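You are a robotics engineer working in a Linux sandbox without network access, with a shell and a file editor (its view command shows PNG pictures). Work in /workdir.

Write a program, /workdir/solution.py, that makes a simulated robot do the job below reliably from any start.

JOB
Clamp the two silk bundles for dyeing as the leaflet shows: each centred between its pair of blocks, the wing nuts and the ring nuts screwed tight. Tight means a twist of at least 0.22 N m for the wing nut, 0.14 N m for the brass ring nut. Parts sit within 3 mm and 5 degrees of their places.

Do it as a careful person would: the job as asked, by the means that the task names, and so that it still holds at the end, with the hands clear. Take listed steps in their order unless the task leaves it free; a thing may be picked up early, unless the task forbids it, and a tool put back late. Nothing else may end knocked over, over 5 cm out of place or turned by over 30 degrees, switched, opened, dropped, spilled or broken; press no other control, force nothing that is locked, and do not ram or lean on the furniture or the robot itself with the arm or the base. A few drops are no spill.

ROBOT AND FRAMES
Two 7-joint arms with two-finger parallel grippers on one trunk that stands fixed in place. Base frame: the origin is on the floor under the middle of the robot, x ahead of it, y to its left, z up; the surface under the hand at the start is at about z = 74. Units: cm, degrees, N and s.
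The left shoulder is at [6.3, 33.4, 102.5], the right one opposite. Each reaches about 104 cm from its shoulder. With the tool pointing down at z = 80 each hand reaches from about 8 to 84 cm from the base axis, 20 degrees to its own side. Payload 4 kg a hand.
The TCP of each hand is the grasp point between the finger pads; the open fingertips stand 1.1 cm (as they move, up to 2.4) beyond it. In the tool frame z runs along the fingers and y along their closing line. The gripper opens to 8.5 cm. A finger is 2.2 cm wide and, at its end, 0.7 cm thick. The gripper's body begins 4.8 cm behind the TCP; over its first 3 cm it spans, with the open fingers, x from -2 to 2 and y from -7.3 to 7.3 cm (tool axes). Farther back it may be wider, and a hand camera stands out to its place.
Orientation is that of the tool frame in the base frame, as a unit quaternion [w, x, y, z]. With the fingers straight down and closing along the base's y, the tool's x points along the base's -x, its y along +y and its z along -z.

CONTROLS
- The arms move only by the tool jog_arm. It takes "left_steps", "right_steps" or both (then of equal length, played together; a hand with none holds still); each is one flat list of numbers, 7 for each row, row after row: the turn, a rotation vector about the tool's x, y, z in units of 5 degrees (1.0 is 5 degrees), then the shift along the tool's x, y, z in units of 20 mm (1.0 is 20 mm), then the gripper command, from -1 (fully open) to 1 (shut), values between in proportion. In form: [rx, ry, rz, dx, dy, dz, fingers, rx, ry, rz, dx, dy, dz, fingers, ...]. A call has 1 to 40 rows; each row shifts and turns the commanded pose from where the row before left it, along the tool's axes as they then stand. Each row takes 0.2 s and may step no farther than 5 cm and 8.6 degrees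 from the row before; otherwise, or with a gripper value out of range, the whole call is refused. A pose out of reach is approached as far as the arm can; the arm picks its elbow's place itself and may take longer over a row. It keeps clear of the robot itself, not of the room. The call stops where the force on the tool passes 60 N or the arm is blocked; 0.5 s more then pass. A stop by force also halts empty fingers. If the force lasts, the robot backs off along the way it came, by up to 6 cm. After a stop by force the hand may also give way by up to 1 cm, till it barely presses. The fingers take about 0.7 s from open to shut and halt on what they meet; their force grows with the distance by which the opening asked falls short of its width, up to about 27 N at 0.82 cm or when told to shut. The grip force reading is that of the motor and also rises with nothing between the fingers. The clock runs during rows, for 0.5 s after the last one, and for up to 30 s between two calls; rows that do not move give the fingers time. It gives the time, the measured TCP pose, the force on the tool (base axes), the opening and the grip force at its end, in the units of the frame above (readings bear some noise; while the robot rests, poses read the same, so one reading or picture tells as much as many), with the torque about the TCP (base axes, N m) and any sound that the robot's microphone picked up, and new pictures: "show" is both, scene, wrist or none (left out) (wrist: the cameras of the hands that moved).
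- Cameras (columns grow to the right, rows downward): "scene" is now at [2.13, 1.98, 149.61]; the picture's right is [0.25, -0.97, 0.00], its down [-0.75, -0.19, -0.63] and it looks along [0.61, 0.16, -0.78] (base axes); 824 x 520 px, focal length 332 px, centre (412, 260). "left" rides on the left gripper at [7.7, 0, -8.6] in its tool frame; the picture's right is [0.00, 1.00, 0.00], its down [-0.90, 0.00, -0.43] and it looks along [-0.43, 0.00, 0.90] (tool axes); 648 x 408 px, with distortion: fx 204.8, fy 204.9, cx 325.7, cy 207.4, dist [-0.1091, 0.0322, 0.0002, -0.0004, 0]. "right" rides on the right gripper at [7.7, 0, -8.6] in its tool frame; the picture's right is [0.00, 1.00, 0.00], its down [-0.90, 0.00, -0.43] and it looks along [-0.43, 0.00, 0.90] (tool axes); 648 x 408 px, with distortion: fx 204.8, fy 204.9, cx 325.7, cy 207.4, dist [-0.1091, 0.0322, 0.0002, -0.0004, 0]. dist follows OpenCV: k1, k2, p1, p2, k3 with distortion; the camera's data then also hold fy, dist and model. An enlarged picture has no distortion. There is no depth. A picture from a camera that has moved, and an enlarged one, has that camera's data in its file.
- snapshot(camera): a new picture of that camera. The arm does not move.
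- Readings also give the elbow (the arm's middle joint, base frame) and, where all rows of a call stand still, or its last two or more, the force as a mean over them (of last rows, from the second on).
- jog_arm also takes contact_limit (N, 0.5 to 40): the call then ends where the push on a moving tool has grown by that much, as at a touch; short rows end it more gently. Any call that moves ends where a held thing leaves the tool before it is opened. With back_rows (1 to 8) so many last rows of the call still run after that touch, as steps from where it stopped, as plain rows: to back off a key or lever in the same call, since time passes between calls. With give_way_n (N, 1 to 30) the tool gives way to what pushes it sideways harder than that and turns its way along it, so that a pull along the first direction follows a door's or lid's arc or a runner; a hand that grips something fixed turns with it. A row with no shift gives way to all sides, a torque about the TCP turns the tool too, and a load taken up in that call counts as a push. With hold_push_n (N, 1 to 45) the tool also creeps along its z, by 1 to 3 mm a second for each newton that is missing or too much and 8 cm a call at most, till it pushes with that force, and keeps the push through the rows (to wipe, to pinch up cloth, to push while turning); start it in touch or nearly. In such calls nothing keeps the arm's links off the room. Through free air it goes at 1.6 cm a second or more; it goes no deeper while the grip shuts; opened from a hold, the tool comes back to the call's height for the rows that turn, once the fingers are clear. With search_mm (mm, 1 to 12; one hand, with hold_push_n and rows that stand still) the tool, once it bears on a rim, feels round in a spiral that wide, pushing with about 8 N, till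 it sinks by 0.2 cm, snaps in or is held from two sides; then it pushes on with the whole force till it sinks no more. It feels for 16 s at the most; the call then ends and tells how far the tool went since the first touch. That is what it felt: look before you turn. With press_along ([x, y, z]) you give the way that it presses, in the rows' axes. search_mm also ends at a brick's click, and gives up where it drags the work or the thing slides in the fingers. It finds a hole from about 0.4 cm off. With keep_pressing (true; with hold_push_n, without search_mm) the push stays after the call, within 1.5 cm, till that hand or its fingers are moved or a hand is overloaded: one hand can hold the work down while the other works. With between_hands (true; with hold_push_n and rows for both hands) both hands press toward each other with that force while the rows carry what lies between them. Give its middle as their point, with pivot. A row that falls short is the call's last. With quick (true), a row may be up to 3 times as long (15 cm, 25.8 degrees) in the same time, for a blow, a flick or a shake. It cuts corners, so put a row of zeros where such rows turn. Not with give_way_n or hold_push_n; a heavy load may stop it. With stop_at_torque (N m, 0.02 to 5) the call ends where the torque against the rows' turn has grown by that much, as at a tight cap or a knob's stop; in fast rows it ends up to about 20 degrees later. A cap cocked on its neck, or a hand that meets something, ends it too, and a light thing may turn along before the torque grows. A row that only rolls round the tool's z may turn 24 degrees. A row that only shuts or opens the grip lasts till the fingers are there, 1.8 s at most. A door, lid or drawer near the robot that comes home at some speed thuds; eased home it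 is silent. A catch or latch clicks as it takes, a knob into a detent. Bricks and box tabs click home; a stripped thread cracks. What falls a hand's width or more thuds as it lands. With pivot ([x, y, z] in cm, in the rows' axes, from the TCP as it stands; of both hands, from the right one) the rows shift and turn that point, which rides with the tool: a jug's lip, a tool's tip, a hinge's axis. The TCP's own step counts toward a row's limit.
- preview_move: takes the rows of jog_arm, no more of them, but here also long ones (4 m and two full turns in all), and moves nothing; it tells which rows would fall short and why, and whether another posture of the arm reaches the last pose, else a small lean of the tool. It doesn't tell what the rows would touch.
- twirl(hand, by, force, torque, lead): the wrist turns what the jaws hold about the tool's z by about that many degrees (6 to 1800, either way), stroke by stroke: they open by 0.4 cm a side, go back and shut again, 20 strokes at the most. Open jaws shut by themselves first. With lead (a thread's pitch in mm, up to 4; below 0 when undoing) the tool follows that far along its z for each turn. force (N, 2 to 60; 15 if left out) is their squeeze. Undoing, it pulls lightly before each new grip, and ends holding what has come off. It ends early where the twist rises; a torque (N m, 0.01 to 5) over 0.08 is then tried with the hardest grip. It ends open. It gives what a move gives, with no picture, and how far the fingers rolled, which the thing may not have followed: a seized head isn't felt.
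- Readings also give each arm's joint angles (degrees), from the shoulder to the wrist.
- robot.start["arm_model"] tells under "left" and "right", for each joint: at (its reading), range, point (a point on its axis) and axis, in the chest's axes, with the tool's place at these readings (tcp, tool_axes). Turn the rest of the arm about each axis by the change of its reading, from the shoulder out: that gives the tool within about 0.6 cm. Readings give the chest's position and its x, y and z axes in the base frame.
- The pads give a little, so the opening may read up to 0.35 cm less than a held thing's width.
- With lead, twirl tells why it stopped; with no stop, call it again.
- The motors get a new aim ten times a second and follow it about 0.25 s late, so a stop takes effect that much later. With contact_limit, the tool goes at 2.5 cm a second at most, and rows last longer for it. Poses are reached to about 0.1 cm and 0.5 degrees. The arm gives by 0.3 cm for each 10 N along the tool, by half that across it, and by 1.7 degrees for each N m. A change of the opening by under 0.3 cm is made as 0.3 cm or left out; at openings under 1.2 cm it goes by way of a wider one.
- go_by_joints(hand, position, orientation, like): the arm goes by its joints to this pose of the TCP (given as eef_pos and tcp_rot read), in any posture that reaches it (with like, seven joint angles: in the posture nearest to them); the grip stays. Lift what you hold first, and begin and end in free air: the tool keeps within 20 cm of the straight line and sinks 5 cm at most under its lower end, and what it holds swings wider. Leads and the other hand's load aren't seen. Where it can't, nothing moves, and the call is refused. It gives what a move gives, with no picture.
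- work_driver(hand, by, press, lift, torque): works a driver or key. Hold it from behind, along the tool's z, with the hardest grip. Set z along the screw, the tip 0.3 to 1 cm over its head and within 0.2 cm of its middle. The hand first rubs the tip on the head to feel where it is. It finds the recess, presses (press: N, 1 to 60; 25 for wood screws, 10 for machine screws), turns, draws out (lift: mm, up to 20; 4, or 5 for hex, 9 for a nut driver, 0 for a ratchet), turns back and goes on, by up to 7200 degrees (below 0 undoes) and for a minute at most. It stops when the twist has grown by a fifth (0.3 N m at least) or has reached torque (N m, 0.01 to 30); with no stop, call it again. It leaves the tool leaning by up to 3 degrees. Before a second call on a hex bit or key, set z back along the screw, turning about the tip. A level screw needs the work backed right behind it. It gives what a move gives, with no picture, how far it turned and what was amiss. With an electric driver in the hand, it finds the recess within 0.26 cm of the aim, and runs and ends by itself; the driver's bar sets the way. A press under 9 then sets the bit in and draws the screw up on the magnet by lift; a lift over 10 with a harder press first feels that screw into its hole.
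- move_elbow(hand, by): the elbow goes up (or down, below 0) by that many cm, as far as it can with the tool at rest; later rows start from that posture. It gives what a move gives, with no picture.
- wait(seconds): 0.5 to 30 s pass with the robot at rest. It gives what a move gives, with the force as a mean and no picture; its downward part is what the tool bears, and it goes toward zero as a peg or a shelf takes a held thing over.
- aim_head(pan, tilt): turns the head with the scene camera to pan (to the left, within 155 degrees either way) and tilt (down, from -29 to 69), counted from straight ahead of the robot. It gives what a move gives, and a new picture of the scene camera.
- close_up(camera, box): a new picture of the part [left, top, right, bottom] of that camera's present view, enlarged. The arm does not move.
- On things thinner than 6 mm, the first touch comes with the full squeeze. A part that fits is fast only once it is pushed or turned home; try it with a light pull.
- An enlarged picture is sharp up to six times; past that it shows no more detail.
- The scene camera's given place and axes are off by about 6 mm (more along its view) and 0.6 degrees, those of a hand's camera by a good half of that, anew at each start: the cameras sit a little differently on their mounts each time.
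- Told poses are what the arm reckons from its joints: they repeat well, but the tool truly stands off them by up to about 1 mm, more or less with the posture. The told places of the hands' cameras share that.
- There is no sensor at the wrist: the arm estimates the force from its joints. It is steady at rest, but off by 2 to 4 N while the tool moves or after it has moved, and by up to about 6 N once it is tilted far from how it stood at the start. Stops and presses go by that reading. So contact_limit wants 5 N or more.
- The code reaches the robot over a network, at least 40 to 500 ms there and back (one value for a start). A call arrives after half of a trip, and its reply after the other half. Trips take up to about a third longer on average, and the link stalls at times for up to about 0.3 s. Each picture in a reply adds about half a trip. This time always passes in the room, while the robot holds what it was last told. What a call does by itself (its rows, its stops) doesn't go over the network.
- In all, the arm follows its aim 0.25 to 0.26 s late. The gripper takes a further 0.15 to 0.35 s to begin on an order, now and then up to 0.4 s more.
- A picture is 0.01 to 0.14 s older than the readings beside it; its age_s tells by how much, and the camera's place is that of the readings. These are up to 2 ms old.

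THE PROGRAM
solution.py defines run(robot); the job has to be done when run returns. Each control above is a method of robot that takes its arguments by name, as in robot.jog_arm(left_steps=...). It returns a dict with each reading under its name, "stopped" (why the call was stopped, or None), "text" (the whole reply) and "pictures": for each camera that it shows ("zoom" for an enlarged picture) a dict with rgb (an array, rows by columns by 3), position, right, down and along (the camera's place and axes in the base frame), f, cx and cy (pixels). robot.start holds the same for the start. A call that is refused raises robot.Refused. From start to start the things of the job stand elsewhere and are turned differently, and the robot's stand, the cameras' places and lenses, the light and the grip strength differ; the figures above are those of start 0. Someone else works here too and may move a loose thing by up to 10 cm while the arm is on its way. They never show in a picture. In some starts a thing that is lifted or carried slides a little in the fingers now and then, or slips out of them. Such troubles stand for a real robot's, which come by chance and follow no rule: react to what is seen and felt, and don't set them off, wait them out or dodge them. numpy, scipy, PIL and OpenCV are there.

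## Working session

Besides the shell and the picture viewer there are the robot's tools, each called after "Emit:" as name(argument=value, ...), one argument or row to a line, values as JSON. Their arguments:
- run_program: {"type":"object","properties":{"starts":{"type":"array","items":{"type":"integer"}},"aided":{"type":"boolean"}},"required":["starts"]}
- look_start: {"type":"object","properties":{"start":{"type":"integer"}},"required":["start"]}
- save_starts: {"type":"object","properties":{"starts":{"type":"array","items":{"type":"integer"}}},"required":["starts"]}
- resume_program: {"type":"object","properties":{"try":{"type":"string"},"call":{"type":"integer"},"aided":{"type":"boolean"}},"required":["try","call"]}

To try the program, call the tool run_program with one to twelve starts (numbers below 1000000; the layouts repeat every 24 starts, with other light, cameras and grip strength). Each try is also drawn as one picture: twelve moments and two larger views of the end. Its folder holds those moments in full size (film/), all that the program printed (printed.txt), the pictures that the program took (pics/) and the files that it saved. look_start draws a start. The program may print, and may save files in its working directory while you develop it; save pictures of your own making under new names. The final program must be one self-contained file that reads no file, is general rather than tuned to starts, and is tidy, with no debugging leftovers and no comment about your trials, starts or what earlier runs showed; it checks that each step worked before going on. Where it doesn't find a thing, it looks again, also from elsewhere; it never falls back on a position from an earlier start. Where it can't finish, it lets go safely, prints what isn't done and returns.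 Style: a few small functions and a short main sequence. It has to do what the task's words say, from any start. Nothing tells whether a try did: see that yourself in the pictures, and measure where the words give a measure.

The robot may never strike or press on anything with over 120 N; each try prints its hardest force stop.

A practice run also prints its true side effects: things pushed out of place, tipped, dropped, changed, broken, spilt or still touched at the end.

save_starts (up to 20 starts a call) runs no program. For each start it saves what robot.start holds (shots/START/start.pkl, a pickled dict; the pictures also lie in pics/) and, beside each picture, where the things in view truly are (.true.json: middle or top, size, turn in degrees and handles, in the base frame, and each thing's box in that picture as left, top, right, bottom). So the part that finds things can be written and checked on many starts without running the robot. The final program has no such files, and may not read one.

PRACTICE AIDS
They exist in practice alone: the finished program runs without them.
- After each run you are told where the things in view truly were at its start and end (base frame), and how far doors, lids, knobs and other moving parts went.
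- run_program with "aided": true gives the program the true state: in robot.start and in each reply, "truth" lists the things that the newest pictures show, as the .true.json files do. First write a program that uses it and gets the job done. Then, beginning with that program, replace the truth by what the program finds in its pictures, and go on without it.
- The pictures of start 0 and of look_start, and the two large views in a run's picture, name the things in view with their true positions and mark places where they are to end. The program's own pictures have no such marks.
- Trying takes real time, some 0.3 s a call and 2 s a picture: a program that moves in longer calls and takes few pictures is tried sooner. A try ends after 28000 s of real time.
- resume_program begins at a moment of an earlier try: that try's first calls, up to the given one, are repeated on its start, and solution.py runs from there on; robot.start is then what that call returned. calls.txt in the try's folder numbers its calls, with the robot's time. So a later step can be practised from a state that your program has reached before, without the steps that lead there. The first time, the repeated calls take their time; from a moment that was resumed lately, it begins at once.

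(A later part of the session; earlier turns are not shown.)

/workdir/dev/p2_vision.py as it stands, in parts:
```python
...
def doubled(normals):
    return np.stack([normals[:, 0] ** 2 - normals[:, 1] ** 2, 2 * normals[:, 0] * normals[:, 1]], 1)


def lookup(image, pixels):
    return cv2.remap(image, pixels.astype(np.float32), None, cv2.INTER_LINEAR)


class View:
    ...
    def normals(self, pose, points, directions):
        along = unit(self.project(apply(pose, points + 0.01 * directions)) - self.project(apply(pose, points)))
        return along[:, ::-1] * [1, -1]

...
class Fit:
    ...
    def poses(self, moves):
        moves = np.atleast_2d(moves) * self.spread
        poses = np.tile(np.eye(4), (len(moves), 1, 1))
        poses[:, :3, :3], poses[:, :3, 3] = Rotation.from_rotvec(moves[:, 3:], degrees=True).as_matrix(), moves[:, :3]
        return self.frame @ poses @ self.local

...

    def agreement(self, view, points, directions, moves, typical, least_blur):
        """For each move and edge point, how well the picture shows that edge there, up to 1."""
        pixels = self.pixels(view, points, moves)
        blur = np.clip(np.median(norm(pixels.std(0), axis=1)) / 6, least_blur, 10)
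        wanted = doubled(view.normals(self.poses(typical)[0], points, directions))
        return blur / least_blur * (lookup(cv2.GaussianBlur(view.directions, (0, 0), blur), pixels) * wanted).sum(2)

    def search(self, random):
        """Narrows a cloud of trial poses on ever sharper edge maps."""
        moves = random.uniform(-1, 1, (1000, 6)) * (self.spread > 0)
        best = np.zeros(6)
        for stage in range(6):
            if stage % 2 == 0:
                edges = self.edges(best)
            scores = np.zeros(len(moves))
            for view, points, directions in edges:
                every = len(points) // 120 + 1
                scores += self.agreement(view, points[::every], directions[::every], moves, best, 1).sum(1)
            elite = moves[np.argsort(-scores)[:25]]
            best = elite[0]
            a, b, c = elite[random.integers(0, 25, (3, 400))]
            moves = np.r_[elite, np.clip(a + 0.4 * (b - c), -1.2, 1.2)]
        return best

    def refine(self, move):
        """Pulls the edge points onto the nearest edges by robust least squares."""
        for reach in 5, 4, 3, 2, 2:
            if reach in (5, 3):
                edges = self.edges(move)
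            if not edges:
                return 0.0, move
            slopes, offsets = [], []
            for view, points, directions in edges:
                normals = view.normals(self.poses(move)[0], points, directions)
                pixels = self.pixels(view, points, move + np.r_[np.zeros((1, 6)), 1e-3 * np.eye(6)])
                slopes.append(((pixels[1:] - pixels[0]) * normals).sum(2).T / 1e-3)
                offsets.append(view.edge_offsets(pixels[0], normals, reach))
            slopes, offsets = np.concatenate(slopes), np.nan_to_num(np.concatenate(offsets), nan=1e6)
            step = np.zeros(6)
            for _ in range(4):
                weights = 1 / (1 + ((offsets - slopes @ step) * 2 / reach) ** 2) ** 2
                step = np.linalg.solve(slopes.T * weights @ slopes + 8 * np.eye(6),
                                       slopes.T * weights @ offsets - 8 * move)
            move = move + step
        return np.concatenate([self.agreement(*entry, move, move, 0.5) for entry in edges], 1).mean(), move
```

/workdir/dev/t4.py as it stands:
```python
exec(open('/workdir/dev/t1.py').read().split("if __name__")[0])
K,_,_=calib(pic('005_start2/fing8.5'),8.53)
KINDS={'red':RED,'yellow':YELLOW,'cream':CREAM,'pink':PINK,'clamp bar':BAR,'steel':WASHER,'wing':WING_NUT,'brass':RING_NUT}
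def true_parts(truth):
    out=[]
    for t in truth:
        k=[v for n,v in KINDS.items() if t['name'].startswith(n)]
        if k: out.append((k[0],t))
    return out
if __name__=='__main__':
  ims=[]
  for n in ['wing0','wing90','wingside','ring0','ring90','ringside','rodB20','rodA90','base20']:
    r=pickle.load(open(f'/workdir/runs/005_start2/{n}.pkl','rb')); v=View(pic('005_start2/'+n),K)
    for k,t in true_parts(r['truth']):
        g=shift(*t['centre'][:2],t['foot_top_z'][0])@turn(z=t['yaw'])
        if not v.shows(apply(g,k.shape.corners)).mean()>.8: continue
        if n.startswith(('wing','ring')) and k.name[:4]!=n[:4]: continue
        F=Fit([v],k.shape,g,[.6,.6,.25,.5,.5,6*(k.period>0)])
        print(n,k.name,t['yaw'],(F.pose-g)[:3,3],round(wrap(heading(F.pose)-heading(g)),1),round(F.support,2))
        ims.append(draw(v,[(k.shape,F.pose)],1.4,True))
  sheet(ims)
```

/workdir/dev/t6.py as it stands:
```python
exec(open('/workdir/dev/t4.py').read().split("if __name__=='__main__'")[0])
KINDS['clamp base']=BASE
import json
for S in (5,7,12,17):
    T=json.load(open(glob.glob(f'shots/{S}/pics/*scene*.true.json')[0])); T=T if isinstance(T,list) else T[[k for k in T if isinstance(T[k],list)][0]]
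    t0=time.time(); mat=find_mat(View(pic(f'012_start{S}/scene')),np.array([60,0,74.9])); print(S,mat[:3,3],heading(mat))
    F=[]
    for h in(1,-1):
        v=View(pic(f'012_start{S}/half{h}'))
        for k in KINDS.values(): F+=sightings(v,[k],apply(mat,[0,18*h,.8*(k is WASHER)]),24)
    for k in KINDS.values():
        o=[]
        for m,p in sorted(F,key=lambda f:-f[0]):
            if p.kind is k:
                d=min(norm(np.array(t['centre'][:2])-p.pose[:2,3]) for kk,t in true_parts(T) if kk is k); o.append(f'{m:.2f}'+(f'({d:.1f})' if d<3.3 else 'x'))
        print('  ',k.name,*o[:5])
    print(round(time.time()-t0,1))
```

```bash
cd /workdir && python3 - <<'E'
s=open('dev/p2_vision.py').read()
a=s.index("    def agreement("); b=s.index("    def search(")
s=s[:a]+'''    def agreement(self, edges, moves, typical, least_blur):
        """For each move, how much of the edges the views show; edges of a rare direction count more."""
        total, weight = np.zeros(len(moves)), 1e-9
        for view, points, directions in edges:
            every = np.s_[::len(points) * len(moves) // 60000 + 1]
            pixels = self.pixels(view, points[every], moves)
            blur = np.clip(np.median(norm(pixels.std(0), axis=1)) / 6, least_blur, 10)
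            wanted = doubled(view.normals(self.poses(typical)[0], points[every], directions[every]))
            weights = (np.maximum(wanted @ wanted.T, 0) ** 4).sum(1) ** -0.6
            found = lookup(cv2.GaussianBlur(view.directions, (0, 0), blur), pixels)
            total, weight = total + blur / least_blur * (found * wanted).sum(2) @ weights, weight + weights.sum()
        return total / weight

'''+s[b:]
a=s.index("            scores = np.zeros(len(moves))"); b=s.index("            best = elite")
s=s[:a]+'''            elite = moves[np.argsort(-self.agreement(edges, moves, best, 1))[:25]]
'''+s[b:]
s=s.replace("np.concatenate([self.agreement(*entry, move, move, 0.5) for entry in edges], 1).mean()","self.agreement(edges, [move], move, 0.5)[0]")
open('dev/p2_vision.py','w').write(s)
E
python3 dev/t6.py | grep -v block
```

```text
5 [64.5 -4.2 74.9] 0.0
   cream bundle 0.59(2.2) 0.35x 0.35x 0.28x 0.27x
   pink bundle 0.48(2.4) 0.39x 0.22x 0.20x 0.18x
   clamp bar 0.49(2.3) 0.45x 0.29x 0.25x 0.24x
   washer 0.31(2.8) 0.30(2.8) 0.29(2.8) 0.29(2.8) 0.15x
   wing nut 0.28(2.0) 0.28(2.1) 0.14x 0.12x 0.11x
   ring nut 0.45(2.1) 0.45(1.9) 0.17x 0.15x 0.14x
   clamp base 0.42(2.4) 0.41(2.4) 0.18x 0.10x 0.09x
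13.7
7 [67.2  16.35 74.9 ] 0.0
   cream bundle 0.45(0.6) 0.37x 0.34x 0.27x 0.25x
   pink bundle 0.46(0.7) 0.33x 0.25x 0.17x 0.16x
   clamp bar 0.41(0.7) 0.23x 0.22x 0.22x 0.21x
   washer 0.31(0.6) 0.31(0.5) 0.31(0.5) 0.31(0.5) 0.19x
   wing nut 0.29(0.6) 0.25(0.6) 0.14x 0.09x 0.08x
   ring nut 0.51(0.6) 0.47(0.6) 0.22x 0.20x 0.12x
   clamp base 0.42(0.5) 0.42(0.5) 0.07x 0.07x 0.07x
13.8
12 [67.5  3.  74.9] 0.0
   cream bundle 0.52(1.4) 0.39x 0.32x 0.23x 0.15x
   pink bundle 0.52(1.4) 0.35x 0.25x 0.20x 0.16x
   clamp bar 0.62(1.8) 0.62(1.7) 0.26x 0.25x 0.21x
   washer 0.42(1.7) 0.42(1.7) 0.41(1.7) 0.41(1.7) 0.18x
   wing nut 0.26(1.5) 0.24(1.6) 0.13x 0.12x 0.11x
   ring nut 0.46(1.6) 0.43(1.7) 0.18x 0.15x 0.11x
   clamp base 0.51(1.5) 0.49(1.5) 0.16x 0.15x 0.13x
16.7
17 [66.75  1.35 74.9 ] 0.0
   cream bundle 0.55(0.3) 0.36x 0.32x 0.32x 0.32x
   pink bundle 0.52(0.3) 0.41x 0.28x 0.24x 0.23x
   clamp bar 0.63(0.5) 0.62(0.4) 0.31x 0.28x 0.26x
   washer 0.30x 0.30x 0.30(0.4) 0.29(0.4) 0.13x
   wing nut 0.22(0.3) 0.21(0.3) 0.10x 0.09x 0.08x
   ring nut 0.49(0.3) 0.47(0.3) 0.20x 0.16x 0.13x
   clamp base 0.46(0.3) 0.45(0.3) 0.13x 0.12x 0.10x
19.1
```

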